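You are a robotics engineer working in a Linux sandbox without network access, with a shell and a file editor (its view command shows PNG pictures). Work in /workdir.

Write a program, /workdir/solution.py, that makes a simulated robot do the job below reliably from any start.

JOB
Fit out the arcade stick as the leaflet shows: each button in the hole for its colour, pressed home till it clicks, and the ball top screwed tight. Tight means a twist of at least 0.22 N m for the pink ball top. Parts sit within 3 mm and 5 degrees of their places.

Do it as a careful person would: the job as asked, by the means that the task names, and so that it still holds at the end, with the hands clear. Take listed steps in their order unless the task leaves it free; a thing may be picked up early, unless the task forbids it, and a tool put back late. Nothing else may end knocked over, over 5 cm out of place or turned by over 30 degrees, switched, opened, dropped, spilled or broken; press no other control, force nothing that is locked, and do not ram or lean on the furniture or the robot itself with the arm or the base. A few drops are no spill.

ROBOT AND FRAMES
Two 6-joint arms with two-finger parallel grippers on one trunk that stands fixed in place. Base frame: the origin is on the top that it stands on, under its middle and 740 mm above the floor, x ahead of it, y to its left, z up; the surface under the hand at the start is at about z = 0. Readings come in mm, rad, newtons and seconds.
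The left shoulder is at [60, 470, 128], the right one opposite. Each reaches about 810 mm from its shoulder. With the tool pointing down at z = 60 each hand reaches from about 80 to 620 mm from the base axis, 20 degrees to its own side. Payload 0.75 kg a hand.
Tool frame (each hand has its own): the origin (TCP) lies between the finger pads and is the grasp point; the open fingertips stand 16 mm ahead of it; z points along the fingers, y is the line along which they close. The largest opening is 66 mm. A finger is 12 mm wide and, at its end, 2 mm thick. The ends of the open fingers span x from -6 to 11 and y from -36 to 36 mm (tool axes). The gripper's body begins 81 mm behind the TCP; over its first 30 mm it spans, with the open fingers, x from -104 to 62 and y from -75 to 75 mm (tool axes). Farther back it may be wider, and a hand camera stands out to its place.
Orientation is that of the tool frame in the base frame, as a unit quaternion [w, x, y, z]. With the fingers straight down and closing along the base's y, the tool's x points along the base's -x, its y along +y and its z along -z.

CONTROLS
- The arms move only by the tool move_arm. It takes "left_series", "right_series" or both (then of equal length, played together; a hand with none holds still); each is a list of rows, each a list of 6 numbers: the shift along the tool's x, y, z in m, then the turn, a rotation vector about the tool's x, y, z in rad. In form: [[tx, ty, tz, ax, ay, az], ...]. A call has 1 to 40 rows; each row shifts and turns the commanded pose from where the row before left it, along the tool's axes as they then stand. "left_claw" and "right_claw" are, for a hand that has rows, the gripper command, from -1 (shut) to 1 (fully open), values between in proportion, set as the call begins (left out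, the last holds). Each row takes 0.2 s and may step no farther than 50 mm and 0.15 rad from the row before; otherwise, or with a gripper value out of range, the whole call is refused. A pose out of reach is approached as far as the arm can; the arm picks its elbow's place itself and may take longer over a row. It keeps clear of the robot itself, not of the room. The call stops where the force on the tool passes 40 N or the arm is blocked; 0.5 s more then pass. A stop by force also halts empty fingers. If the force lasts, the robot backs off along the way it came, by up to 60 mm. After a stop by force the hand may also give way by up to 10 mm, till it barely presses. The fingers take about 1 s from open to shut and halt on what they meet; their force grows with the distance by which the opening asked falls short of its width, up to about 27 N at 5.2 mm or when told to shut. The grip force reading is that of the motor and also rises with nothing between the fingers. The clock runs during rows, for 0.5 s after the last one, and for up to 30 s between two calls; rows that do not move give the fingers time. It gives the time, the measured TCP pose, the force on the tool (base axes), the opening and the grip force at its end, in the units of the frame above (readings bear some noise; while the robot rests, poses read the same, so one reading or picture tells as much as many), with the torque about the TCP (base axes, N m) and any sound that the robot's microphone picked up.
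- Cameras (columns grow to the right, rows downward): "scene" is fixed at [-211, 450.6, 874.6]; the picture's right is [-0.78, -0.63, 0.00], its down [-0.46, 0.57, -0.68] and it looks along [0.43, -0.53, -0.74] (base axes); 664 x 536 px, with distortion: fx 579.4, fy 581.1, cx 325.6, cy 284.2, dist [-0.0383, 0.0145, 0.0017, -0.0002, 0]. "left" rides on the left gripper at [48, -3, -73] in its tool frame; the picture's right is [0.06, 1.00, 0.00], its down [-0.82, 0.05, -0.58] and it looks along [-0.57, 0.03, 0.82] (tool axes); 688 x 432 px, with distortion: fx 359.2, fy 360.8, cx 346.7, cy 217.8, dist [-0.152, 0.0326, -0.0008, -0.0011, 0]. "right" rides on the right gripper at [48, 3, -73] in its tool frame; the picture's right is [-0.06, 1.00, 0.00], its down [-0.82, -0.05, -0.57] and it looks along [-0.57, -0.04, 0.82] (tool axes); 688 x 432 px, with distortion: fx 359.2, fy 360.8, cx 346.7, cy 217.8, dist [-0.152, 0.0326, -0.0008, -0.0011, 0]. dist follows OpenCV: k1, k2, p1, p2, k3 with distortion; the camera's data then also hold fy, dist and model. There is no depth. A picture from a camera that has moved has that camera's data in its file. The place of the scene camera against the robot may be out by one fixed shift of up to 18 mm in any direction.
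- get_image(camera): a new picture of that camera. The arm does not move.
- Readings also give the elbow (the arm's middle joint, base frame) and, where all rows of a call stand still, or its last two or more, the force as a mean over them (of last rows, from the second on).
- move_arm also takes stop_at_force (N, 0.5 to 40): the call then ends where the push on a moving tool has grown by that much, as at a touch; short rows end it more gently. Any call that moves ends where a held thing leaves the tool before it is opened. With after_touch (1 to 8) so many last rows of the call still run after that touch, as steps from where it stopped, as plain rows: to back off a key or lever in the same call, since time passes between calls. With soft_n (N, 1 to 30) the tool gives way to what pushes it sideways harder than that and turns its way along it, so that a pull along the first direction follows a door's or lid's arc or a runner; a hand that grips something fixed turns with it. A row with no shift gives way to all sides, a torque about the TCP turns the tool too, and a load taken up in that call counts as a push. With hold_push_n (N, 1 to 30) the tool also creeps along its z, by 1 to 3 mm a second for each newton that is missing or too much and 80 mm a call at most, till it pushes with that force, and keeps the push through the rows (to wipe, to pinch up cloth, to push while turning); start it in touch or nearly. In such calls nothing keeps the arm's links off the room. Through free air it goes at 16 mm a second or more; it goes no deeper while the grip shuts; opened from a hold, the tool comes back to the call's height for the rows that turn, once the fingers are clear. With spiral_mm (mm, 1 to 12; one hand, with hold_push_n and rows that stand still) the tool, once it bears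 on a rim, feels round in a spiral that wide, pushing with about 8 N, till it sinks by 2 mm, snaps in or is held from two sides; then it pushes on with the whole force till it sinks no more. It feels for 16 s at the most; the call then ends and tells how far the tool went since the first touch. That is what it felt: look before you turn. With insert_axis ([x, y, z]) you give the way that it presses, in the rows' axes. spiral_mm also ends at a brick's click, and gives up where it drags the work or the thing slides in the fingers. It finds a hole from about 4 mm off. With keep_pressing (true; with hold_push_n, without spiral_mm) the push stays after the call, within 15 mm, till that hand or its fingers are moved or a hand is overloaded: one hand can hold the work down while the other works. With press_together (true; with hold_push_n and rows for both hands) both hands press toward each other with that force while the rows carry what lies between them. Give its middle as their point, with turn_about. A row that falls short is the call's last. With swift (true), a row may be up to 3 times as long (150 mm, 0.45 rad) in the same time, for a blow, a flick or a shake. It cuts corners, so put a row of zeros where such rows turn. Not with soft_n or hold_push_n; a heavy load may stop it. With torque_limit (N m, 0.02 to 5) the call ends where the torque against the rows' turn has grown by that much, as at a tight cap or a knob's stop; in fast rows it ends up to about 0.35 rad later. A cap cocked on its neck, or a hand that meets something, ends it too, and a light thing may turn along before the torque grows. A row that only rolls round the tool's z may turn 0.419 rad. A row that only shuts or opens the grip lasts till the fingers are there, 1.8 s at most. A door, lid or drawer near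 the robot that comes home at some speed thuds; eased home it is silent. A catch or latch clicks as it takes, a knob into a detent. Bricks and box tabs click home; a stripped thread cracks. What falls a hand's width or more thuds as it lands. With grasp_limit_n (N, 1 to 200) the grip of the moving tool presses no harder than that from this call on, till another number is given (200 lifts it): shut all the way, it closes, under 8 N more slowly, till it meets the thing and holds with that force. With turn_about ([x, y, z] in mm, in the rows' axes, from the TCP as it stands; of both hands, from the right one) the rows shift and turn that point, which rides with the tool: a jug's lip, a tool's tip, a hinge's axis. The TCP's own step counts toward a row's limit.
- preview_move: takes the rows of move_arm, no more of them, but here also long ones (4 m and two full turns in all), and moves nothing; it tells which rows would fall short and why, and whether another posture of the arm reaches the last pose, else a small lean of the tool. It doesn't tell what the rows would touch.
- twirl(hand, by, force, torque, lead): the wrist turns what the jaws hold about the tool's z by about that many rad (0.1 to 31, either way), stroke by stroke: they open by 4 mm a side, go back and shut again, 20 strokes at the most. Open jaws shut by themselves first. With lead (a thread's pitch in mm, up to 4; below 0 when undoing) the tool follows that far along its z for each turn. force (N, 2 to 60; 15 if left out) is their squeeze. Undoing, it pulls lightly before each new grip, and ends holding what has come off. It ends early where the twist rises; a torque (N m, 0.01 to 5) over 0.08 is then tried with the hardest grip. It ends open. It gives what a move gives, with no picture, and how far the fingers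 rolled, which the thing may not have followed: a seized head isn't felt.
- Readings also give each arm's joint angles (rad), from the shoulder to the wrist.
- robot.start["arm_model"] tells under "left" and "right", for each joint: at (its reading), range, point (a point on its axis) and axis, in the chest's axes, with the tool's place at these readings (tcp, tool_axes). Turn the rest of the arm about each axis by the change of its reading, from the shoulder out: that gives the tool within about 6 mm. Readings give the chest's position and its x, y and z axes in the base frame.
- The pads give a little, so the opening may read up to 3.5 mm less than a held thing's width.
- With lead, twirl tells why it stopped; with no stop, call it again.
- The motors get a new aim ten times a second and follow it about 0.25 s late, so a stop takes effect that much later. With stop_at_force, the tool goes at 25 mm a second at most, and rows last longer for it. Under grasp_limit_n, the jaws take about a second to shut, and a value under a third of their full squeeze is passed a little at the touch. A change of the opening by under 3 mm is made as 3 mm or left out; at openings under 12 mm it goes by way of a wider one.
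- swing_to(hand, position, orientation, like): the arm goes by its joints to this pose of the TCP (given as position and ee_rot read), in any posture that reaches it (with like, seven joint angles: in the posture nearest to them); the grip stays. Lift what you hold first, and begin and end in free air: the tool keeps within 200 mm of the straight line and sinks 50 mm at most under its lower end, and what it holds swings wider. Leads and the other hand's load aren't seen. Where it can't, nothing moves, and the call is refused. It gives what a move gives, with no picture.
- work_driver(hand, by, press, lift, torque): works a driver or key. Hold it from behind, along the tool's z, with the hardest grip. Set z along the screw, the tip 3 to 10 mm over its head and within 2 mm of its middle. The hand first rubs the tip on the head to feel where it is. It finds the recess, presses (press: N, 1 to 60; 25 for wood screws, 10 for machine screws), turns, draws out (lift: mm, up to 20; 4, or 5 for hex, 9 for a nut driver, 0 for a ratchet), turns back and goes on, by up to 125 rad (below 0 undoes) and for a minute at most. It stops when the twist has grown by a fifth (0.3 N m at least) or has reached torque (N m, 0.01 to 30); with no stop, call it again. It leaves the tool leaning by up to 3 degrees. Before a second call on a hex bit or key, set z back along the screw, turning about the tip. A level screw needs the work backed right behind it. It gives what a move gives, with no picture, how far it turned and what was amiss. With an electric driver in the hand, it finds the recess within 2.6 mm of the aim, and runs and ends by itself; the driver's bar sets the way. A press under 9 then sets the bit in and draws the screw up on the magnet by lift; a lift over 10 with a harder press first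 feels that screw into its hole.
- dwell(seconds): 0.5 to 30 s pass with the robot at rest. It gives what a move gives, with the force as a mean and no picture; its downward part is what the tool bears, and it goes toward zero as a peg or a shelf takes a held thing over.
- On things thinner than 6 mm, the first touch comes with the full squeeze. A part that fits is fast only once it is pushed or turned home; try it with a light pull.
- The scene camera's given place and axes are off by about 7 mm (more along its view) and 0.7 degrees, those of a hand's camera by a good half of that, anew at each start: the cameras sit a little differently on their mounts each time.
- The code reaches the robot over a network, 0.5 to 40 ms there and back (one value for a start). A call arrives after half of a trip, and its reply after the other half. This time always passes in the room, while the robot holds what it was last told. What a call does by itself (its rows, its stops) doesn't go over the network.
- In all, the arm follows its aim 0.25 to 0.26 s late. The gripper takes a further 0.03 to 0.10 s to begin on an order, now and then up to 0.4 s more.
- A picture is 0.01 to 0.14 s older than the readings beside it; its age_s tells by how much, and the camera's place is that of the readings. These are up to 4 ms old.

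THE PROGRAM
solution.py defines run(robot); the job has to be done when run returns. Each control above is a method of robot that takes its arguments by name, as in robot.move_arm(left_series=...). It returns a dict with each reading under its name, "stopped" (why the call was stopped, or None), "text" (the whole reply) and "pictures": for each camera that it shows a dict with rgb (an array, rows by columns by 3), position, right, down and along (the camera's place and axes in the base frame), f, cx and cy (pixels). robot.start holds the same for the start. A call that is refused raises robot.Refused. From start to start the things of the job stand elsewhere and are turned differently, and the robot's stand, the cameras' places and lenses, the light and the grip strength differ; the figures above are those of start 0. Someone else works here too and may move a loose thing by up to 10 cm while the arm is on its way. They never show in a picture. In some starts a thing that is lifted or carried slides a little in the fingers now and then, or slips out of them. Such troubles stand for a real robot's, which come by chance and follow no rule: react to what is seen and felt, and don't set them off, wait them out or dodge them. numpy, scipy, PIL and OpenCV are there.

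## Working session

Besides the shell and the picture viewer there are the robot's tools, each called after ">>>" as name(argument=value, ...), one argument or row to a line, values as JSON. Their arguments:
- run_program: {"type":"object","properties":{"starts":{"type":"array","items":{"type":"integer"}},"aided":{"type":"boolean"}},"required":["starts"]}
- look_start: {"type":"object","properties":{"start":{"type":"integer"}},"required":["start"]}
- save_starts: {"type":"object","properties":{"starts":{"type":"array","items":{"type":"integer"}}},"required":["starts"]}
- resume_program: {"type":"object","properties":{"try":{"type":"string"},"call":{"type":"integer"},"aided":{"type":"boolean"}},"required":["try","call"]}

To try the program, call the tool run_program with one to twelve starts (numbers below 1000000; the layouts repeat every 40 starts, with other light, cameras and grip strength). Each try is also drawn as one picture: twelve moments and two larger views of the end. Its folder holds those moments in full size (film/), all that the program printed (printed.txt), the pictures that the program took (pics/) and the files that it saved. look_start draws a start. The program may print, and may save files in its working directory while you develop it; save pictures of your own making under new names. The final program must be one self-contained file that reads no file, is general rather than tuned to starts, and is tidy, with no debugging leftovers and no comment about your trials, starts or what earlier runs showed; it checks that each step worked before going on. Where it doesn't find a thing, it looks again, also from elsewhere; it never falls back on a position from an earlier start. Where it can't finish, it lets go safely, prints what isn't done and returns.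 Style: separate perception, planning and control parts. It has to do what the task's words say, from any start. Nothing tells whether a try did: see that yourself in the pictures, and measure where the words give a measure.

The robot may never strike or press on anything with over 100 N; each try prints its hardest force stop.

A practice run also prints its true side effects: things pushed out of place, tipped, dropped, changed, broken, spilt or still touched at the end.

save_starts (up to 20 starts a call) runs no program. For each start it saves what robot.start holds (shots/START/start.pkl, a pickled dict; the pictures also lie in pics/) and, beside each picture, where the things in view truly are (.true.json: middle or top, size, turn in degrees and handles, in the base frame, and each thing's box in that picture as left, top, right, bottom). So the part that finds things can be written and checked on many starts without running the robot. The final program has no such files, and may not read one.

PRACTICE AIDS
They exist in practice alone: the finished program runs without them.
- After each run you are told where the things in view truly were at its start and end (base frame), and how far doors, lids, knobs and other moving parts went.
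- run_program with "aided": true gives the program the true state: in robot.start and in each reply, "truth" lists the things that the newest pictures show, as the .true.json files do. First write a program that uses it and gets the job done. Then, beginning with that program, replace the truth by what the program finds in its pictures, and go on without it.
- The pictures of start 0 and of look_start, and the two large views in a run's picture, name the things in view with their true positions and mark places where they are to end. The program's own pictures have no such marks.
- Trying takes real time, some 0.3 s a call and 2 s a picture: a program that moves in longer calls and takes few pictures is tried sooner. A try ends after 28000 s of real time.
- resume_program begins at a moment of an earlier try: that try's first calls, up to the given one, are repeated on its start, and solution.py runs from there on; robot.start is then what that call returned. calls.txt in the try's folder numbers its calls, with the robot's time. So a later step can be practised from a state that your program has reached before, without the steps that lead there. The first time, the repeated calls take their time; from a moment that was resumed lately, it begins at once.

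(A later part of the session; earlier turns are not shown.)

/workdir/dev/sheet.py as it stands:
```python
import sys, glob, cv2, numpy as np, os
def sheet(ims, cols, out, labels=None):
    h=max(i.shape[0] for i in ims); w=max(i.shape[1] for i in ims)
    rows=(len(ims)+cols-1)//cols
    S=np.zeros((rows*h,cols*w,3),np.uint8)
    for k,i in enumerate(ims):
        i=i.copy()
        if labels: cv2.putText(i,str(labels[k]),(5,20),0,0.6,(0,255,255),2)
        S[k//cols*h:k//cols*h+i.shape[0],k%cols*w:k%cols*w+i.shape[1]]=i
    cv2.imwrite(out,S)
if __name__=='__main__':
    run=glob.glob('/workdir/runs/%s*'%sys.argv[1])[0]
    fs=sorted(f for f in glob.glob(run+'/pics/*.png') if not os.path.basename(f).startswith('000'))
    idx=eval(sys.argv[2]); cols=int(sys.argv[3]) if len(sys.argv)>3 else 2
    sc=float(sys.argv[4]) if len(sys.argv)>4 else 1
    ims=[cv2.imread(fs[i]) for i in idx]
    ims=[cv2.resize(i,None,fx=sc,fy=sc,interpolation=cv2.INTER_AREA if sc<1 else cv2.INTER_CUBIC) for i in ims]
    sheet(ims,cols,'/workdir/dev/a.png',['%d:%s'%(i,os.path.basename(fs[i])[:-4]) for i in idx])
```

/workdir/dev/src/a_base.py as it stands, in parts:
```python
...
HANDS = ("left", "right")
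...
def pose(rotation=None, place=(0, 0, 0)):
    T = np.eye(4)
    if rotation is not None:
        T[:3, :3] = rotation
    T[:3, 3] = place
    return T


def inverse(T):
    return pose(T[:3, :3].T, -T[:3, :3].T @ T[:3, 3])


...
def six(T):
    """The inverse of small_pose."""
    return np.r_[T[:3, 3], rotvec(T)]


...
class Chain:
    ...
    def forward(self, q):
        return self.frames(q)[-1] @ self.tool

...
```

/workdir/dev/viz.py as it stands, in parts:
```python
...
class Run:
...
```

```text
                                                                                                                                                                                                                                                                                                                                                                                                                                                                                                                                                                                                                                                                                                                                                                                                                                                                                                                                                                                                                                                                                                                                                                                                                                                                                                                                                                                                                                                                                                                                                                                                                                                                                                                                                                                                                                                                                                                                                            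                                                                                                                                                                                                                        .

start 145: the program ran to its end; ended at 824 s after 458 calls; force stops 0; side effects: none; picture: runs/029_start145/film.png
truly, at the start (base frame, mm): arcade stick case middle [290.0, -80.0, 44.0], turned -175.0 degrees; shaft sleeve middle [344.0, 160.0, 17.0], turned -80.0 degrees; dust washer middle [331.0, 234.0, 17.0], turned -80.0 degrees; red arcade button middle [300.0, -355.0, 18.0], turned -90.0 degrees; yellow arcade button middle [225.0, -280.0, 18.0], turned -90.0 degrees; green arcade button middle [375.0, -355.0, 18.0], turned -90.0 degrees; blue arcade button middle [225.0, -430.0, 18.0], turned -90.0 degrees; yellow arcade button middle [300.0, -430.0, 18.0], turned -90.0 degrees; blue arcade button middle [375.0, -280.0, 18.0], turned -90.0 degrees; red arcade button middle [225.0, -355.0, 18.0], turned -90.0 degrees; green arcade button middle [300.0, -280.0, 18.0], turned -90.0 degrees; small white button middle [233.0, 216.0, 18.0], turned -80.0 degrees; small orange button middle [246.0, 142.0, 18.0], turned -80.0 degrees; small white button middle [219.0, 290.0, 18.0], turned -80.0 degrees; pink ball top middle [318.0, 308.0, 20.0], turned -80.0 degrees; purple t-shirt middle [592.0, 438.0, 44.0], its own corners (two of the hem, then the upper outer ends) [[498.0, 430.0, 3.0], [602.0, 456.0, 2.0], [511.0, 309.0, 12.0], [523.0, 497.0, 1.0]], the middle of its top edge [702.0, 406.0, 5.0], 12% lying open
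truly, at the end (base frame, mm): arcade stick case middle [290.0, -81.0, 44.0], turned -176.0 degrees; shaft sleeve middle [374.0, -66.0, 66.0], turned -99.0 degrees; dust washer middle [373.0, -66.0, 55.0], turned -98.0 degrees; red arcade button middle [226.0, -55.0, 48.0], turned -49.0 degrees; yellow arcade button middle [266.0, -92.0, 48.0], turned -77.0 degrees; green arcade button middle [229.0, -94.0, 48.0], turned -44.0 degrees; blue arcade button middle [263.0, -52.0, 48.0], turned -37.0 degrees; yellow arcade button middle [298.0, -36.0, 48.0], turned -40.0 degrees; blue arcade button middle [191.0, -90.0, 48.0], turned -53.0 degrees; red arcade button middle [301.0, -76.0, 48.0], turned -65.0 degrees; green arcade button middle [188.0, -50.0, 48.0], turned -51.0 degrees; small white button middle [270.0, -148.0, 48.0], turned -113.0 degrees; small orange button middle [233.0, -151.0, 48.0], turned -87.0 degrees; small white button middle [196.0, -154.0, 48.0], turned -107.0 degrees; pink ball top middle [374.0, -66.0, 95.0], turned -157.0 degrees; white button tray middle [315.0, -360.0, 6.0], turned -90.0 degrees
se is now the measured one
[438 798s] stroke to -0.88 33.0 -0.22
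[440 800s] centred [-0.59  0.    1.01] lean 0.0
[442 801s] fitted ball top q 0.98 colour 1.00 (array([0.18, 0.03, 0.17]), np.float64(0.0))
[445 806s] centred [0.66 0.21 0.47] lean 0.0
[452 812s] tighten [0.05 0.24 0.29 0.33 0.3  0.37 0.42] [-0.04 -0.11  0.03] 33.0 33.8
Done: all buttons have clicked home and the ball top is tight.
                                                                                                                                                                                                                                                                                                                                                                                                                                                                                                                                                                                                                                                                                                                                                                                                                                                                                                                                                                                                                                                                                                                                                                                                                                                                                                                                                                                                                                                                                                                                                                                                                                                                                                                                                                                                                                                                                                                                                                                                                                                                                                                                                   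                                 .

start 146: the program ran to its end; ended at 821 s after 448 calls; force stops 0; side effects: none; picture: runs/029_start146/film.png
truly, at the start (base frame, mm): arcade stick case middle [294.0, -87.0, 44.0], turned -172.0 degrees; shaft sleeve middle [322.0, 161.0, 17.0], turned -78.0 degrees; dust washer middle [307.0, 235.0, 17.0], turned -78.0 degrees; red arcade button middle [300.0, -355.0, 18.0], turned -90.0 degrees; yellow arcade button middle [225.0, -280.0, 18.0], turned -90.0 degrees; green arcade button middle [375.0, -355.0, 18.0], turned -90.0 degrees; blue arcade button middle [225.0, -430.0, 18.0], turned -90.0 degrees; yellow arcade button middle [300.0, -430.0, 18.0], turned -90.0 degrees; blue arcade button middle [375.0, -280.0, 18.0], turned -90.0 degrees; red arcade button middle [225.0, -355.0, 18.0], turned -90.0 degrees; green arcade button middle [300.0, -280.0, 18.0], turned -90.0 degrees; small white button middle [209.0, 215.0, 18.0], turned -78.0 degrees; small orange button middle [224.0, 141.0, 18.0], turned -78.0 degrees; small white button middle [194.0, 288.0, 18.0], turned -78.0 degrees; pink ball top middle [292.0, 308.0, 20.0], turned -78.0 degrees; white button tray middle [315.0, -360.0, 6.0], turned -90.0 degrees
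truly, at the end (base frame, mm): arcade stick case middle [294.0, -89.0, 44.0], turned -173.0 degrees; shaft sleeve middle [378.0, -70.0, 66.0], turned -112.0 degrees; dust washer middle [377.0, -70.0, 55.0], turned -107.0 degrees; red arcade button middle [229.0, -65.0, 48.0], turned -49.0 degrees; yellow arcade button middle [271.0, -101.0, 48.0], turned -80.0 degrees; green arcade button middle [234.0, -105.0, 48.0], turned -47.0 degrees; blue arcade button middle [266.0, -61.0, 48.0], turned -38.0 degrees; yellow arcade button middle [301.0, -43.0, 48.0], turned -42.0 degrees; blue arcade button middle [196.0, -103.0, 48.0], turned -50.0 degrees; red arcade button middle [306.0, -83.0, 48.0], turned -67.0 degrees; green arcade button middle [191.0, -63.0, 48.0], turned -53.0 degrees; small white button middle [278.0, -157.0, 48.0], turned -109.0 degrees; small orange button middle [241.0, -162.0, 48.0], turned -90.0 degrees; small white button middle [204.0, -166.0, 48.0], turned -114.0 degrees; pink ball top middle [378.0, -70.0, 95.0], turned -142.0 degrees; white button tray middle [315.0, -360.0, 6.0], turned -90.0 degrees
se is now the measured one
[426 791s] stroke to -0.96 32.8 -0.23
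[431 799s] centred [-0.84 -0.24  1.28] lean 0.0
[433 800s] fitted ball top q 0.94 colour 1.00 (array([0.21, 0.08, 0.12]), np.float64(0.0))
[435 803s] centred [-1.06 -1.24 -1.9 ] lean 0.0
[442 808s] tighten [0.05 0.22 0.29 0.27 0.32 0.36 0.38] [0.02 0.08 0.03] 32.8 28.1
Done: all buttons have clicked home and the ball top is tight.
                                                                                                                                                                                                                                                                                                                                                                                                                                                                                                                                                                                                                                                                                                                                                                                                                                                                                                                                                                                                                                                                                                                                                                                                                                                                                                                                                                                                                                                                                                                                                                                                                                                                                                                                                                                                                                                                                                                                                                                                                                                                                                                                                   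                                 .

start 147: the program ran to its end; ended at 1073 s after 653 calls; force stops 0; side effects: none; picture: runs/029_start147/film.png
truly, at the start (base frame, mm): arcade stick case middle [253.0, -97.0, 44.0], turned -2.0 degrees; shaft sleeve middle [296.0, 109.0, 17.0], turned -97.0 degrees; dust washer middle [305.0, 183.0, 17.0], turned -97.0 degrees; red arcade button middle [295.0, -422.0, 18.0], turned 59.0 degrees; yellow arcade button middle [225.0, -330.0, 18.0], turned -90.0 degrees; green arcade button middle [375.0, -405.0, 18.0], turned -90.0 degrees; blue arcade button middle [225.0, -480.0, 18.0], turned -90.0 degrees; yellow arcade button middle [300.0, -480.0, 18.0], turned -90.0 degrees; blue arcade button middle [375.0, -330.0, 18.0], turned -90.0 degrees; red arcade button middle [225.0, -405.0, 18.0], turned -90.0 degrees; green arcade button middle [300.0, -330.0, 18.0], turned -90.0 degrees; small white button middle [206.0, 196.0, 18.0], turned -97.0 degrees; small orange button middle [196.0, 122.0, 18.0], turned -97.0 degrees; small white button middle [216.0, 271.0, 18.0], turned -97.0 degrees; pink ball top middle [315.0, 258.0, 20.0], turned -97.0 degrees; white button tray middle [315.0, -410.0, 6.0], turned -90.0 degrees
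truly, at the end (base frame, mm): arcade stick case middle [251.0, -98.0, 44.0], turned -1.0 degrees; shaft sleeve middle [166.0, -104.0, 66.0], turned -115.0 degrees; dust washer middle [166.0, -104.0, 55.0], turned -159.0 degrees; red arcade button middle [239.0, -102.0, 48.0], turned 118.0 degrees; yellow arcade button middle [276.0, -90.0, 48.0], turned -59.0 degrees; green arcade button middle [313.0, -91.0, 48.0], turned -44.0 degrees; blue arcade button middle [275.0, -130.0, 48.0], turned -26.0 degrees; yellow arcade button middle [238.0, -142.0, 48.0], turned -16.0 degrees; blue arcade button middle [350.0, -99.0, 48.0], turned -59.0 degrees; red arcade button middle [312.0, -131.0, 48.0], turned -58.0 degrees; green arcade button middle [349.0, -139.0, 48.0], turned -74.0 degrees; small white button middle [278.0, -33.0, 48.0], turned -103.0 degrees; small orange button middle [315.0, -34.0, 48.0], turned -82.0 degrees; small white button middle [352.0, -35.0, 48.0], turned -88.0 degrees; pink ball top middle [166.0, -104.0, 95.0], turned 166.0 degrees; white button tray middle [315.0, -410.0, 6.0], turned -90.0 degrees
one
[629 1044s] stroke to -0.53 33.0 -0.18
[631 1045s] centred [0.7  0.22 1.22] lean 0.0
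[633 1047s] fitted ball top q 0.95 colour 1.00 (array([-0.13,  0.35,  0.12]), np.float64(0.0))
[637 1054s] centred [-0.12 -0.86  1.24] lean 0.0
[647 1062s] tighten [0.05 0.14 0.22 0.22 0.25 0.29 0.32 0.32 0.39 0.42] [ 0.04 -0.23 -0.12] 32.8 33.0
Done: all buttons have clicked home and the ball top is tight.
                                                                                                                                                                                                                                                                                                                                                                                                                                                                                                                                                                                                                                                                                                                                                                                                                                                                                                                                                                                                                                                                                                                                                                                                                                                                                                                                                                                                                                                                                                                                                                                                                                                                                                                                                                                                                                                                                                                                                                                                                                                                                                                                                                           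         .

start 148: the program ran to its end; ended at 734 s after 408 calls; force stops 0; side effects: none; picture: runs/029_start148/film.png
truly, at the start (base frame, mm): arcade stick case middle [274.0, -49.0, 44.0], turned -171.0 degrees; shaft sleeve middle [312.0, 158.0, 17.0], turned -97.0 degrees; dust washer middle [321.0, 233.0, 17.0], turned -97.0 degrees; red arcade button middle [295.0, -385.0, 18.0], turned -89.0 degrees; yellow arcade button middle [218.0, -311.0, 18.0], turned -89.0 degrees; green arcade button middle [370.0, -383.0, 18.0], turned -89.0 degrees; blue arcade button middle [221.0, -461.0, 18.0], turned -89.0 degrees; yellow arcade button middle [296.0, -460.0, 18.0], turned -89.0 degrees; blue arcade button middle [368.0, -308.0, 18.0], turned -89.0 degrees; red arcade button middle [220.0, -386.0, 18.0], turned -89.0 degrees; green arcade button middle [293.0, -310.0, 18.0], turned -89.0 degrees; small white button middle [221.0, 245.0, 18.0], turned -97.0 degrees; small orange button middle [212.0, 170.0, 18.0], turned -97.0 degrees; small white button middle [230.0, 319.0, 18.0], turned -97.0 degrees; pink ball top middle [329.0, 307.0, 20.0], turned -97.0 degrees; purple t-shirt middle [592.0, 438.0, 44.0], its own corners (two of the hem, then the upper outer ends) [[498.0, 430.0, 3.0], [602.0, 456.0, 2.0], [511.0, 309.0, 12.0], [523.0, 497.0, 1.0]], the middle of its top edge [702.0, 406.0, 5.0], 12% lying open
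truly, at the end (base frame, mm): arcade stick case middle [274.0, -50.0, 44.0], turned -172.0 degrees; shaft sleeve middle [357.0, -30.0, 66.0], turned -115.0 degrees; dust washer middle [357.0, -30.0, 55.0], turned -115.0 degrees; red arcade button middle [286.0, -45.0, 48.0], turned -39.0 degrees; yellow arcade button middle [251.0, -63.0, 48.0], turned -71.0 degrees; green arcade button middle [171.0, -27.0, 48.0], turned -26.0 degrees; blue arcade button middle [177.0, -67.0, 48.0], turned -23.0 degrees; yellow arcade button middle [280.0, -5.0, 48.0], turned -25.0 degrees; blue arcade button middle [245.0, -23.0, 48.0], turned -50.0 degrees; red arcade button middle [209.0, -29.0, 48.0], turned -49.0 degrees; green arcade button middle [214.0, -68.0, 48.0], turned -54.0 degrees; small white button middle [259.0, -119.0, 48.0], turned -117.0 degrees; small orange button middle [223.0, -125.0, 48.0], turned -92.0 degrees; small white button middle [186.0, -130.0, 48.0], turned -137.0 degrees; pink ball top middle [357.0, -30.0, 95.0], turned 176.0 degrees; white button tray middle [310.0, -389.0, 6.0], turned -89.0 degrees
the measured one
[384 703s] stroke to -0.84 33.5 -0.18
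[388 708s] centred [-0.01  1.02 -1.08] lean 0.0
[390 710s] fitted ball top q 0.96 colour 1.00 (array([0.09, 0.05, 0.26]), np.float64(0.0))
[393 715s] centred [0.32 0.44 1.28] lean 0.0
[402 722s] tighten [0.05 0.2  0.18 0.26 0.27 0.29 0.33 0.35 0.4 ] [ 0.19 -0.41  0.07] 33.1 25.0
Done: all buttons have clicked home and the ball top is tight.
                                                                                                                                                                                                                                                                                                                                                                                                                                                                                                                                                                                                                                                                                                                                                                                                                                                                                                                                                                                                                                                                                                                                                                                                                                                                                                                                                                                                                                                                                                                                                                                                                                                                                                                                                                                                                                                                                                                                                                                                                                                                                                                                         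                                           .

start 149: the program ran to its end; ended at 756 s after 416 calls; force stops 0; side effects: none; picture: runs/029_start149/film.png
truly, at the start (base frame, mm): arcade stick case middle [257.0, -50.0, 44.0], turned -180.0 degrees; shaft sleeve middle [340.0, 167.0, 17.0], turned -85.0 degrees; dust washer middle [333.0, 242.0, 17.0], turned -85.0 degrees; red arcade button middle [275.0, -362.0, 18.0], turned 88.0 degrees; yellow arcade button middle [217.0, -294.0, 18.0], turned -90.0 degrees; green arcade button middle [367.0, -369.0, 18.0], turned -90.0 degrees; blue arcade button middle [217.0, -444.0, 18.0], turned -90.0 degrees; yellow arcade button middle [292.0, -444.0, 18.0], turned -90.0 degrees; blue arcade button middle [367.0, -294.0, 18.0], turned -90.0 degrees; red arcade button middle [217.0, -369.0, 18.0], turned -90.0 degrees; green arcade button middle [292.0, -294.0, 18.0], turned -90.0 degrees; small white button middle [233.0, 232.0, 18.0], turned -85.0 degrees; small orange button middle [240.0, 157.0, 18.0], turned -85.0 degrees; small white button middle [226.0, 307.0, 18.0], turned -85.0 degrees; pink ball top middle [325.0, 316.0, 20.0], turned -85.0 degrees; purple t-shirt middle [592.0, 438.0, 44.0], its own corners (two of the hem, then the upper outer ends) [[498.0, 430.0, 3.0], [602.0, 456.0, 2.0], [511.0, 309.0, 12.0], [523.0, 497.0, 1.0]], the middle of its top edge [702.0, 406.0, 5.0], 12% lying open
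truly, at the end (base frame, mm): arcade stick case middle [257.0, -51.0, 44.0], turned 180.0 degrees; shaft sleeve middle [341.0, -43.0, 66.0], turned -105.0 degrees; dust washer middle [341.0, -42.0, 55.0], turned -61.0 degrees; red arcade button middle [269.0, -47.0, 48.0], turned 124.0 degrees; yellow arcade button middle [269.0, -7.0, 48.0], turned -74.0 degrees; green arcade button middle [158.0, -13.0, 48.0], turned -31.0 degrees; blue arcade button middle [158.0, -53.0, 48.0], turned -25.0 degrees; yellow arcade button middle [232.0, -60.0, 48.0], turned -35.0 degrees; blue arcade button middle [232.0, -20.0, 48.0], turned -56.0 degrees; red arcade button middle [195.0, -20.0, 48.0], turned -52.0 degrees; green arcade button middle [195.0, -60.0, 48.0], turned -53.0 degrees; small white button middle [158.0, -117.0, 48.0], turned -99.0 degrees; small orange button middle [195.0, -117.0, 48.0], turned -83.0 degrees; small white button middle [232.0, -117.0, 48.0], turned -109.0 degrees; pink ball top middle [342.0, -43.0, 95.0], turned -162.0 degrees; white button tray middle [307.0, -374.0, 6.0], turned -90.0 degrees
asured one
[392 724s] stroke to -1.02 32.8 -0.19
[397 732s] centred [-0.45  0.25  0.56] lean 0.0
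[399 733s] fitted ball top q 0.93 colour 1.00 (array([ 0.18, -0.01,  0.03]), np.float64(0.0))
[401 736s] centred [-0.6   0.38  2.28] lean 0.0
[410 743s] tighten [0.05 0.18 0.21 0.23 0.25 0.34 0.32 0.36 0.4 ] [-0.04  0.18  0.02] 32.8 32.0
Done: all buttons have clicked home and the ball top is tight.
                                                                                                                                                                                                                                                                                                                                                                                                                                                                                                                                                                                                                                                                                                                                                                                                                                                                                                                                                                                                                                                                                                                                                                                                                                                                                                                                                                                                                                                                                                                                                                                                                                                                                                                                                                                                                                                                                                                                                                                                                                                                                                                                                                                   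 .

start 150: the program ran to its end; ended at 883 s after 500 calls; force stops 0; side effects: none; picture: runs/029_start150/film.png
truly, at the start (base frame, mm): arcade stick case middle [232.0, -75.0, 44.0], turned -169.0 degrees; shaft sleeve middle [345.0, 155.0, 17.0], turned -81.0 degrees; dust washer middle [333.0, 229.0, 17.0], turned -81.0 degrees; red arcade button middle [357.0, -407.0, 18.0], turned -15.0 degrees; yellow arcade button middle [225.0, -280.0, 18.0], turned -90.0 degrees; green arcade button middle [375.0, -355.0, 18.0], turned -90.0 degrees; blue arcade button middle [225.0, -430.0, 18.0], turned -90.0 degrees; yellow arcade button middle [300.0, -430.0, 18.0], turned -90.0 degrees; blue arcade button middle [375.0, -280.0, 18.0], turned -90.0 degrees; red arcade button middle [225.0, -355.0, 18.0], turned -90.0 degrees; green arcade button middle [300.0, -280.0, 18.0], turned -90.0 degrees; small white button middle [234.0, 213.0, 18.0], turned -81.0 degrees; small orange button middle [246.0, 139.0, 18.0], turned -81.0 degrees; small white button middle [223.0, 288.0, 18.0], turned -81.0 degrees; pink ball top middle [321.0, 303.0, 20.0], turned -81.0 degrees; white button tray middle [315.0, -360.0, 6.0], turned -90.0 degrees
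truly, at the end (base frame, mm): arcade stick case middle [232.0, -76.0, 44.0], turned -169.0 degrees; shaft sleeve middle [314.0, -51.0, 66.0], turned -104.0 degrees; dust washer middle [314.0, -51.0, 55.0], turned -104.0 degrees; red arcade button middle [243.0, -70.0, 48.0], turned 22.0 degrees; yellow arcade button middle [235.0, -30.0, 48.0], turned -72.0 degrees; green arcade button middle [128.0, -58.0, 48.0], turned -27.0 degrees; blue arcade button middle [135.0, -97.0, 48.0], turned -23.0 degrees; yellow arcade button middle [209.0, -89.0, 48.0], turned -32.0 degrees; blue arcade button middle [202.0, -50.0, 48.0], turned -52.0 degrees; red arcade button middle [165.0, -57.0, 48.0], turned -48.0 degrees; green arcade button middle [173.0, -97.0, 48.0], turned -50.0 degrees; small white button middle [220.0, -145.0, 48.0], turned -88.0 degrees; small orange button middle [184.0, -152.0, 48.0], turned -84.0 degrees; small white button middle [148.0, -160.0, 48.0], turned -90.0 degrees; pink ball top middle [314.0, -52.0, 95.0], turned -170.0 degrees; white button tray middle [315.0, -360.0, 6.0], turned -90.0 degrees
the measured one
[478 855s] stroke to -0.73 32.9 -0.17
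[482 861s] centred [-0.2   0.56  0.39] lean 0.0
[484 863s] fitted ball top q 0.88 colour 1.00 (array([0.09, 0.04, 0.34]), np.float64(0.0))
[485 864s] centred [0.26 0.52 1.05] lean 0.0
[494 871s] tighten [0.05 0.24 0.3  0.28 0.29 0.32 0.26 0.41 0.4 ] [ 0.33 -0.09 -0.08] 32.9 33.0
Done: all buttons have clicked home and the ball top is tight.
                                                                                                                                                                                                                                                                                                                                                                                                                                                                                                                                                                                                                                                                                                                                                                                                                                                                                                                                                                                                                                                                                                                                                                                                                                                                                                                                                                                                                                                                                                                                                                                                                                                                                                                                                                                                                                                                                                                                                                                                                                                                                                                                         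                                           .

start 151: the program ran to its end; ended at 733 s after 416 calls; force stops 0; side effects: none; picture: runs/029_start151/film.png
truly, at the start (base frame, mm): arcade stick case middle [314.0, -56.0, 44.0], turned -92.0 degrees; shaft sleeve middle [327.0, 190.0, 17.0], turned -80.0 degrees; dust washer middle [314.0, 263.0, 17.0], turned -80.0 degrees; red arcade button middle [292.0, -372.0, 18.0], turned -90.0 degrees; yellow arcade button middle [217.0, -297.0, 18.0], turned -90.0 degrees; green arcade button middle [367.0, -373.0, 18.0], turned -90.0 degrees; blue arcade button middle [216.0, -447.0, 18.0], turned -90.0 degrees; yellow arcade button middle [291.0, -447.0, 18.0], turned -90.0 degrees; blue arcade button middle [367.0, -298.0, 18.0], turned -90.0 degrees; red arcade button middle [217.0, -372.0, 18.0], turned -90.0 degrees; green arcade button middle [292.0, -297.0, 18.0], turned -90.0 degrees; small white button middle [215.0, 246.0, 18.0], turned -80.0 degrees; small orange button middle [229.0, 172.0, 18.0], turned -80.0 degrees; small white button middle [202.0, 319.0, 18.0], turned -80.0 degrees; pink ball top middle [300.0, 337.0, 20.0], turned -80.0 degrees; white button tray middle [307.0, -377.0, 6.0], turned -90.0 degrees
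truly, at the end (base frame, mm): arcade stick case middle [313.0, -55.0, 44.0], turned -91.0 degrees; shaft sleeve middle [308.0, 30.0, 66.0], turned -101.0 degrees; dust washer middle [307.0, 29.0, 55.0], turned -100.0 degrees; red arcade button middle [310.0, -43.0, 48.0], turned -53.0 degrees; yellow arcade button middle [322.0, -81.0, 48.0], turned -82.0 degrees; green arcade button middle [273.0, -153.0, 48.0], turned -50.0 degrees; blue arcade button middle [313.0, -154.0, 48.0], turned -51.0 degrees; yellow arcade button middle [270.0, -42.0, 48.0], turned -34.0 degrees; blue arcade button middle [282.0, -80.0, 48.0], turned -62.0 degrees; red arcade button middle [281.0, -116.0, 48.0], turned -63.0 degrees; green arcade button middle [321.0, -118.0, 48.0], turned -72.0 degrees; small white button middle [377.0, -156.0, 48.0], turned -116.0 degrees; small orange button middle [378.0, -119.0, 48.0], turned -105.0 degrees; small white button middle [379.0, -82.0, 48.0], turned -119.0 degrees; pink ball top middle [307.0, 30.0, 95.0], turned -147.0 degrees; white button tray middle [307.0, -377.0, 6.0], turned -90.0 degrees

[391 705s] stroke to -1.19 33.3 -0.15
[393 707s] centred [-0.49 -0.62  2.67] lean 0.0
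[395 708s] fitted ball top q 0.91 colour 1.00 (array([-0.09,  0.21,  0.31]), np.float64(0.0))
[399 715s] centred [ 0.65 -0.93  0.03] lean 0.0
[410 724s] tighten [0.05 0.15 0.2  0.21 0.21 0.23 0.27 0.34 0.33 0.36 0.36] [-0.25  0.38  0.05] 33.0 32.6
Done: all buttons have clicked home and the ball top is tight.
                                                                                                                                                                                                                                                                                                                                                                                                                                                                                                                                                                                                                                                                                                                                                                                                                                                                                                                                                                                                                                                                                                                                                                                                                                                                                                                                                                                                                                                                                                                                                                                                                                                                                                                                                                                                                                                                                                                                                                                                                                                                                                                                                                         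           .
```

```bash
cd /workdir; grep -n -E "Trouble|<<|ROUTE|case \[|SLIPPED" runs/029_start141/printed.txt | cut -c1-230 | head -70
```

```text
1:[2 4s] case [285.01 -61.49  -2.85] (0.558509111404419, True, np.float64(4.273246169376237)) (364, 364)
6:[12 26s] case [295.73 -69.    -2.93] (0.5556820034980774, True, np.float64(6.210579853744967)) (484, 484)
11:[20 46s] ROUTE small white button 0 left 0.0 [340.35  -1.88  54.  ]
17:[30 66s] ROUTE small white button 0 right 0.0 None
39:[71 130s]    << stops so far: 1, the hardest at 40 N | stopped in row 13 (right hand): the force on the tool passed its limit at 40 N (the readings are from after the stop); the commanded pose is now the measured one
40:Trouble: the right arm was stopped: stopped in row 13 (right hand): the force on the tool passed its limit at 40 N (the readings are from after the stop); the commanded pose is now the measured one
43:[77 140s] ROUTE small white button 0 right 0.0 None
76:[141 232s]    << heard: snap | stops so far: 1, the hardest at 40 N
78:[142 234s] ROUTE small orange button 1 left 0.0 [340.48  -1.43  54.  ]
85:[154 260s] ROUTE small orange button 1 right 0.0 None
104:[192 322s]    << stops so far: 2, the hardest at 40 N | stopped in row 8 (right hand): the force on the tool passed its limit at 40 N (the readings are from after the stop); the commanded pose is now the measured one
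105:Trouble: the right arm was stopped: stopped in row 8 (right hand): the force on the tool passed its limit at 40 N (the readings are from after the stop); the commanded pose is now the measured one
108:[198 333s] ROUTE small orange button 1 right 0.0 None
138:[259 418s]    << heard: snap | stops so far: 2, the hardest at 40 N
144:[267 432s] ROUTE small white button 2 right 0.0 None
145:Trouble: the small white button is not where it was
150:[277 451s] ROUTE small white button 2 right 0.0 None
151:Trouble: the small white button is not where it was
156:[287 469s] ROUTE small white button 2 right 0.0 None
157:Trouble: the small white button is not where it was
162:[297 490s] ROUTE small white button 2 right 0.0 None
163:Trouble: the small white button is not where it was
175:[321 538s] ROUTE small white button 2 right 0.0 None
176:Trouble: the small white button is not where it was
186:[341 582s] ROUTE small white button 2 right 0.0 None
187:Trouble: the small white button is not where it was
197:[361 628s] ROUTE small white button 2 right 0.0 None
198:Trouble: the small white button is not where it was
210:[385 686s] ROUTE small white button 2 left 0.0 [350.21  -0.08  54.  ]
216:[395 708s] ROUTE small white button 2 right 0.0 None
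240:[443 782s]    << heard: snap | stops so far: 2, the hardest at 40 N
242:[444 783s] ROUTE red button 3 right 0.0 None
274:[507 873s]    << heard: snap | stops so far: 2, the hardest at 40 N
276:[508 875s] ROUTE yellow button 4 right 0.0 None
299:[554 942s]    << heard: snap | stops so far: 2, the hardest at 40 N
302:[556 945s] ROUTE green button 5 right 0.0 None
340:[630 1053s]    << heard: pop | stops so far: 2, the hardest at 40 N
352:Trouble: the part does not show in the fingers
355:[653 1092s]    << heard: thud | stops so far: 3, the hardest at 40 N | stopped in row 4 (right hand): the arm was blocked; the commanded pose is now the measured one
356:Trouble: the right arm was stopped: stopped in row 4 (right hand): the arm was blocked; the commanded pose is now the measured one
357:[657 1099s] case [ 311.4  -134.24   -2.73] (0.368106871843338, True, np.float64(341.71815276424866)) (190, 208)
360:[663 1114s] ROUTE green button 5 right 0.0 None
364:Trouble: the fingers did not get down beside the green button
365:[666 1122s] ROUTE green button 5 right 0.0 None
369:Trouble: the fingers did not get down beside the green button
370:[669 1127s] ROUTE green button 5 right 0.0 None
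400:[724 1210s]    << stops so far: 4, the hardest at 47 N | stopped in row 3 (right hand): the force on the tool passed its limit at 47 N (the readings are from after the stop); the commanded pose is now the measured one
401:Trouble: the right arm was stopped: stopped in row 3 (right hand): the force on the tool passed its limit at 47 N (the readings are from after the stop); the commanded pose is now the measured one
404:[730 1220s] ROUTE green button 5 right 0.0 None
424:[766 1275s]    << stops so far: 5, the hardest at 47 N | stopped in row 3 (right hand): the force on the tool passed its limit at 43 N (the readings are from after the stop); the commanded pose is now the measured one
425:Trouble: the right arm was stopped: stopped in row 3 (right hand): the force on the tool passed its limit at 43 N (the readings are from after the stop); the commanded pose is now the measured one
428:[772 1285s] ROUTE green button 5 right 0.0 None
450:[817 1346s]    << heard: snap | stops so far: 5, the hardest at 47 N
452:[818 1348s]    << stops so far: 6, the hardest at 47 N | stopped in row 4 (right hand): the force on the tool passed its limit at 40 N (the readings are from after the stop); the commanded pose is now the measured one
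453:Trouble: the right arm was stopped: stopped in row 4 (right hand): the force on the tool passed its limit at 40 N (the readings are from after the stop); the commanded pose is now the measured one
458:[826 1357s] ROUTE blue button 6 right 0.0 None
480:[871 1424s]    << heard: snap | stops so far: 6, the hardest at 47 N
482:[872 1426s] ROUTE yellow button 7 right 0.0 None
537:[976 1573s]    << stops so far: 7, the hardest at 48 N | stopped in row 3 (right hand): the force on the tool passed its limit at 48 N (the readings are from after the stop); the commanded pose is now the measured one
538:Trouble: the right arm was stopped: stopped in row 3 (right hand): the force on the tool passed its limit at 48 N (the readings are from after the stop); the commanded pose is now the measured one
542:[982 1582s] ROUTE yellow button 7 right 0.0 None
589:Trouble: the yellow button is not in its place
```

View /workdir/runs/029_start141/film.png

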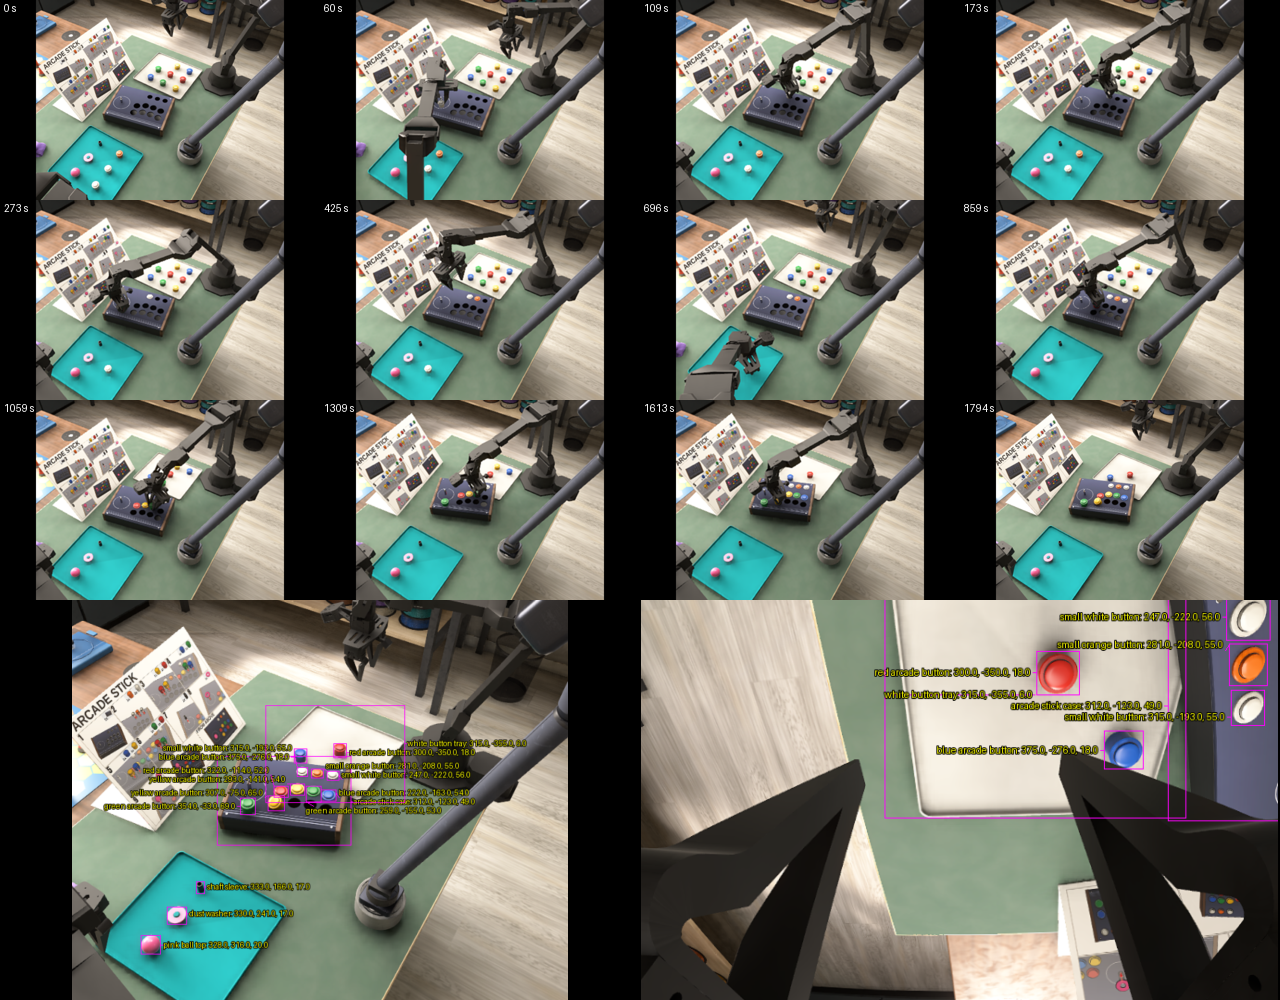

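```bash
cd /workdir; sed -n 1,78p runs/029_start141/printed.txt | cut -c1-200
```

```text
[2 4s] case [285.01 -61.49  -2.85] (0.558509111404419, True, np.float64(4.273246169376237)) (364, 364)
[4 9s] cal (415, 416)
[6 14s] cal (378, 378)
[8 18s] survey right [ 330.  -352.5  210. ] [yellow button [ 295.1 -424.8    4.7] q0.98, blue button [ 368.1 -273.6    3.9] q0.97, red button [ 293.8 -349.8    4.9] q0.95, green button [ 368.7 -348.7 
[10 21s] survey right [ 190.  -352.5  210. ] [green button [ 366.9 -349.3    2.3] q0.96, blue button [ 218.6 -426.4    2.6] q0.96, blue button [ 366.5 -274.3    1.4] q0.96, red button [ 217.5 -351.5  
[12 26s] case [295.73 -69.    -2.93] (0.5556820034980774, True, np.float64(6.210579853744967)) (484, 484)
[14 31s] cal (421, 421)
[16 37s] cal (471, 482)
[18 42s] survey left [330.  352.5 210. ] [dust washer [332.2 234.8  20.6] q1.00, ball top [330.3 309.7   7.9] q1.00, shaft sleeve [335.  155.    2.3] q0.82]
[20 46s] survey left [190.  352.5 210. ] [dust washer [333.2 233.4  18.3] q1.00, ball top [330.6 308.5   7.3] q1.00, small orange button [234.4 155.3   7.1] q0.98, small white button [229.4 306.6  10.
[20 46s] ROUTE small white button 0 left 0.0 [340.35  -1.88  54.  ]
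[22 51s] hover small white button [231.  309.8   7.5] q0.85 moved [ 1.68  3.23 -2.77]
[23 54s] down [-0.45  0.03 -1.08]
[24 55s] gripped 26.0
[26 60s] carried in hand [ 3.33 -0.04 32.02] [1.19 0.22] q 0.94 gap 26.0
[28 63s] set down [-1.37  0.45  1.11]
[30 66s] ROUTE small white button 0 right 0.0 None
[33 75s] hover small white button [341.   -3.7  55.4] q0.89 moved [-0.51 -1.66  1.39]
[34 77s] down [-0.11  0.17  1.75]
[35 79s] again [1.25 0.75 3.02]
[36 80s] gripped 23.8
[38 84s] carried in hand [ 4.75  0.1  23.38] [ 0.14 -0.13] q 0.97 gap 23.8
[41 90s]   missed by [ 0.96 -0.27  2.01]
[43 92s] line up [-2.37 -1.56 -2.15] tilt 0.1 in hand [ 4.81  0.1  23.4 ] [-0.1  -0.01] q 0.97 (217, 217)
[45 94s] line up [-3.31 -1.33 -1.86] tilt 0.5 in hand [ 4.87  0.07 23.06] [0.14 0.02] q 0.98 (224, 224)
[47 96s] line up [-3.18 -1.48 -1.94] tilt 0.3 in hand [ 4.85  0.02 23.09] [0.12 0.14] q 0.97 (215, 215)
[49 99s] line up [-3.6  -1.59 -2.03] tilt 0.2 in hand [ 4.82  0.02 23.11] [0.16 0.17] q 0.96 (215, 215)
[51 101s] line up [-3.   -1.83 -2.03] tilt 0.4 in hand [ 4.84 -0.06 22.99] [0.2  0.36] q 0.98 (218, 220)
[53 103s] line up [-3.51 -1.59 -1.95] tilt 0.1 in hand [ 4.86 -0.08 22.94] [0.19 0.41] q 0.98 (218, 218)
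[55 107s] sunk [-8.55 -5.33  0.36] tilt 0.2 in hand [ 5.39 -0.07 22.66] [-1.42  0.35] q 0.97 (220, 221) [ 0.9 -0.5 19.4]
[58 111s] line up [-1.97 -1.5  -3.12] tilt 0.2 in hand [ 5.45 -0.21 22.36] [-1.26  0.72] q 0.98 (208, 208)
[59 113s]   missed by [ 1.09 -1.07  1.71]
[61 115s] line up [-3.88 -0.83 -2.2 ] tilt 0.7 in hand [ 5.5  -0.41 22.2 ] [-1.26  1.21] q 0.97 (217, 217)
[62 118s]   missed by [ 1.12 -0.48  1.81]
[64 119s] line up [-2.55 -1.7  -2.61] tilt 0.6 in hand [ 5.52 -0.57 21.97] [-1.03  1.68] q 0.97 (225, 225)
[66 122s] line up [-3.18 -1.9  -2.12] tilt 0.3 in hand [ 5.46 -0.62 22.  ] [-0.92  1.83] q 0.95 (230, 230)
[68 124s] line up [-3.16 -2.17 -2.06] tilt 0.4 in hand [ 5.48 -0.68 21.83] [-0.75  1.96] q 0.95 (229, 229)
[70 126s] line up [-2.39 -1.67 -2.69] tilt 0.1 in hand [ 5.44 -0.65 21.8 ] [-0.6   1.88] q 0.92 (220, 220)
[71 130s]    << stops so far: 1, the hardest at 40 N | stopped in row 13 (right hand): the force on the tool passed its limit at 40 N (the readings are from after the stop); the commanded pose is now 
Trouble: the right arm was stopped: stopped in row 13 (right hand): the force on the tool passed its limit at 40 N (the readings are from after the stop); the commanded pose is now the measured one
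[73 134s] carried in hand [10.26  0.04 20.02] [-11.24  -0.16] q 0.98 gap 23.0
[75 138s] set down [-0.83 -1.61  4.17]
[77 140s] ROUTE small white button 0 right 0.0 None
[79 143s] hover small white button [ 347.  -110.1   54.9] q0.92 moved [1.52 1.65 0.88]
[80 146s] down [-0.24  1.33 -0.75]
[81 148s] again [-0.46 -0.36 -0.16]
[82 149s] gripped 25.8
[84 152s] carried in hand [ 6.36 -0.05 27.52] [-0.25  0.08] q 0.96 gap 25.8
[88 158s] line up [-2.61 -1.28 -1.99] tilt 0.2 in hand [ 6.45  0.02 27.44] [-0.35 -0.02] q 0.96 (237, 237)
[89 161s]   missed by [ 1.04 -0.06  2.1 ]
[91 163s] line up [-3.02 -1.72 -1.94] tilt 0.3 in hand [ 6.44 -0.   27.36] [-0.27  0.03] q 0.96 (236, 236)
[93 165s] line up [-3.06 -1.74 -1.92] tilt 0.2 in hand [ 6.46  0.   27.36] [-0.26 -0.  ] q 0.96 (238, 238)
[95 168s] line up [-3.32 -1.9  -1.95] tilt 0.2 in hand [ 6.44 -0.05 27.37] [-0.26  0.14] q 0.96 (238, 238)
[97 170s] line up [-2.78 -1.12 -1.92] tilt 0.1 in hand [ 6.49 -0.18 27.24] [-0.23  0.51] q 0.96 (236, 236)
[99 173s] line up [-3.2  -1.43 -1.89] tilt 0.1 in hand [ 6.53 -0.24 27.1 ] [-0.22  0.69] q 0.96 (237, 237)
[101 177s] sunk [-9.85 -6.23  0.46] tilt 0.2 in hand [ 7.21 -0.24 26.86] [-2.23  0.73] q 0.93 (237, 237) [-5.7 -6.6 13. ]
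[104 181s] line up [-2.49 -1.67 -2.53] tilt 0.1 in hand [ 7.31 -0.22 26.65] [-2.23  0.67] q 0.93 (233, 234)
[106 183s] line up [-3.41 -1.49 -1.89] tilt 0.2 in hand [ 7.34 -0.39 26.49] [-2.18  1.18] q 0.97 (237, 237)
[107 186s]   missed by [ 1.77 -0.9   2.03]
[109 188s] line up [-3.63 -1.08 -2.05] tilt 1.3 in hand [ 7.34 -1.2  26.16] [-2.04  2.62] q 0.96 (234, 234)
[111 190s] line up [-2.   -1.5  -3.19] tilt 0.4 in hand [ 7.24 -1.3  26.2 ] [-1.86  2.84] q 0.96 (229, 229)
[112 193s]   missed by [-0.94 -0.95  0.19]
[114 195s] line up [-3.36 -1.43 -1.89] tilt 0.9 in hand [ 7.33 -1.52 25.81] [-1.68  3.38] q 0.96 (239, 239)
[116 197s] line up [-3.35 -1.95 -1.9 ] tilt 0.5 in hand [ 7.28 -1.7  25.76] [-1.58  3.85] q 0.97 (243, 243)
[118 201s] sunk [-8.61 -7.38  0.72] tilt 1.7 in hand [ 7.62 -1.61 25.54] [-2.52  3.6 ] q 0.97 (254, 254) [ 5.7  5.8 11.7]
[120 205s]   missed by [ 1.11 -0.4   1.82]
[122 207s] line up [-3.26 -1.66 -1.99] tilt 0.6 in hand [ 7.67 -1.82 25.34] [-2.5   4.15] q 0.96 (240, 240)
[124 210s] line up [-2.57 -1.83 -2.45] tilt 0.5 in hand [ 7.68 -1.77 25.25] [-2.45  4.  ] q 0.97 (243, 244)
[126 212s] line up [-1.64 -1.57 -3.49] tilt 0.9 in hand [ 7.78 -1.23 25.09] [-2.68  3.35] q 0.96 (229, 229)
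[128 215s] line up [-2.27 -1.69 -2.9 ] tilt 0.4 in hand [ 7.76 -1.16 24.95] [-2.46  3.19] q 0.97 (234, 234)
[130 217s] line up [-2.64 -1.69 -2.58] tilt 0.5 in hand [ 7.77 -1.26 24.81] [-2.37  3.53] q 0.95 (237, 237)
[132 219s] line up [-2.63 -1.71 -2.47] tilt 0.4 in hand [ 7.79 -1.28 24.7 ] [-2.29  3.58] q 0.96 (237, 237)
[134 223s] sunk [-0.33 -1.12 -6.85] tilt 12.3 in hand [12.33 -0.31 23.86] [-15.09   0.87] q 0.95 (205, 205) [1.  0.7 9.7]
[138 228s] fitted small white button q 0.90 colour 1.00 (array([0.65, 0.17, 1.91]), np.float64(0.0))
[140 231s] over button [-0.73  3.87  5.17]
[141 232s]    << heard: snap | stops so far: 1, the hardest at 40 N
[141 232s] press 12 [-0.72  4.01  3.54] [ 1.8  3.6 34.5] 1
[142 234s] ROUTE small orange button 1 left 0.0 [340.48  -1.43  54.  ]
```

```bash
cd /workdir; python3 - <<'E'
import sys,json; sys.path.insert(0,'/workdir/dev')
from viz import *
for run in ['028_start29','028_start37','028_start41']+['029_start%d'%k for k in range(140,152)]:
    R=Run(run); out=[]
    for h in HANDS:
        ds=[]
        for n,v in R.views.items():
            if v['hand']!=h: continue
            r=R.calls[n-1][2]
            if h+'_position' not in r: 
                r=R.calls[n-2][2]
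            if h+'_position' not in r: continue
            w,x,y,z=r[h+'_ee_rot']; T=pose(Rotation.from_quat([x,y,z,w]).as_matrix(),r[h+'_position'])
            ds.append(six(inverse(T)@R.chains[h].forward(v['q']))*[1,1,1,57.3,57.3,57.3])
        ds=np.array(ds); out.append('%s %s sd %.2f'%(h,np.median(ds,0),ds.std(0).max()))
    print(run,*out)
print(R.calls[1][2].keys())
E
ls runs/029_start141/pics | head -5; cat runs/029_start141/pics/000_right.json; cat runs/029_start142/pics/000_right.json
```

```text
028_start29 left [ 0.25 -0.26 -0.23 -0.07 -0.    0.01] sd 0.21 right [ 0.1  -0.39 -0.17  0.02 -0.05 -0.02] sd 0.30
028_start37 left [ 0.42  0.32 -0.09 -0.01  0.05 -0.04] sd 0.42 right [ 0.    0.49 -0.1  -0.06 -0.04 -0.02] sd 0.26
028_start41 left [ 0.19 -0.24 -0.12 -0.03  0.01 -0.02] sd 0.33 right [ 0.19 -0.33 -0.16 -0.01 -0.07 -0.  ] sd 0.21
029_start140 left [-0.45 -0.19 -0.19  0.04 -0.12  0.08] sd 0.34 right [-0.22 -0.49  0.02  0.09  0.05  0.05] sd 0.33
029_start141 left [ 0.12 -0.33 -0.08  0.01 -0.   -0.05] sd 0.30 right [-2.89 -0.66  4.23  0.01  0.   -0.07] sd 0.27
029_start142 left [-0.05  0.39 -0.06 -0.02 -0.08 -0.07] sd 0.24 right [-0.45 -0.01  0.06  0.04  0.03 -0.07] sd 0.37
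029_start143 left [ 0.57 -0.    0.06 -0.02 -0.05  0.04] sd 0.48 right [0.61 0.15 0.13 0.03 0.01 0.05] sd 0.26
029_start144 left [ 0.25 -0.3  -0.09 -0.03 -0.1  -0.05] sd 0.22 right [ 0.4  -0.4   0.01  0.08  0.02 -0.04] sd 0.38
029_start145 left [ 0.29 -0.53 -0.06 -0.   -0.06  0.09] sd 0.29 right [ 0.48 -0.54  0.07  0.04  0.01  0.06] sd 0.40
029_start146 left [ 0.44 -0.13 -0.11 -0.1  -0.06  0.04] sd 0.27 right [ 0.35 -0.24 -0.17  0.05 -0.06  0.02] sd 0.25
029_start147 left [ 0.59  0.08 -0.15 -0.02  0.    0.07] sd 0.21 right [ 2.3   0.42  1.44  0.   -0.05  0.06] sd 0.25
029_start148 left [0.09 0.48 0.1  0.01 0.03 0.01] sd 0.26 right [-0.52  0.21  0.09 -0.03 -0.04  0.  ] sd 0.40
029_start149 left [ 0.44  0.4  -0.14  0.02  0.05  0.01] sd 0.28 right [-0.22  0.45 -0.08 -0.04 -0.03  0.  ] sd 0.41
029_start150 left [ 0.62  0.6  -0.06 -0.1  -0.02 -0.01] sd 0.31 right [-0.22  0.52 -0.02  0.07 -0.09 -0.05] sd 0.35
029_start151 left [ 0.08  0.21 -0.23 -0.04 -0.07 -0.  ] sd 0.29 right [ 0.13  0.22 -0.15  0.1  -0.04 -0.  ] sd 0.19
dict_keys(['stopped', 'text', 'taken'])
000_left.json
000_left.png
000_right.json
000_right.png
000_scene.json
{"position": [251.5, -357.4, 352.3], "right": [0.057, 0.9984, -0.0046], "down": [0.8195, -0.0442, 0.5714], "along": [0.5704, -0.0363, -0.8207], "f": 359.2, "cx": 346.7, "cy": 217.8, "fy": 360.8, "dist": [-0.152, 0.0326, -0.0008, -0.0011, 0], "model": "radial", "age_s": 0.026}{"position": [233.5, -347.1, 325.8], "right": [0.0582, 0.9983, -0.0037], "down": [0.8189, -0.0456, 0.5721], "along": [0.571, -0.0363, -0.8202], "f": 359.2, "cx": 346.7, "cy": 217.8, "fy": 360.8, "dist": [-0.152, 0.0326, -0.0008, -0.0011, 0], "model": "radial", "age_s": 0.032}
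```

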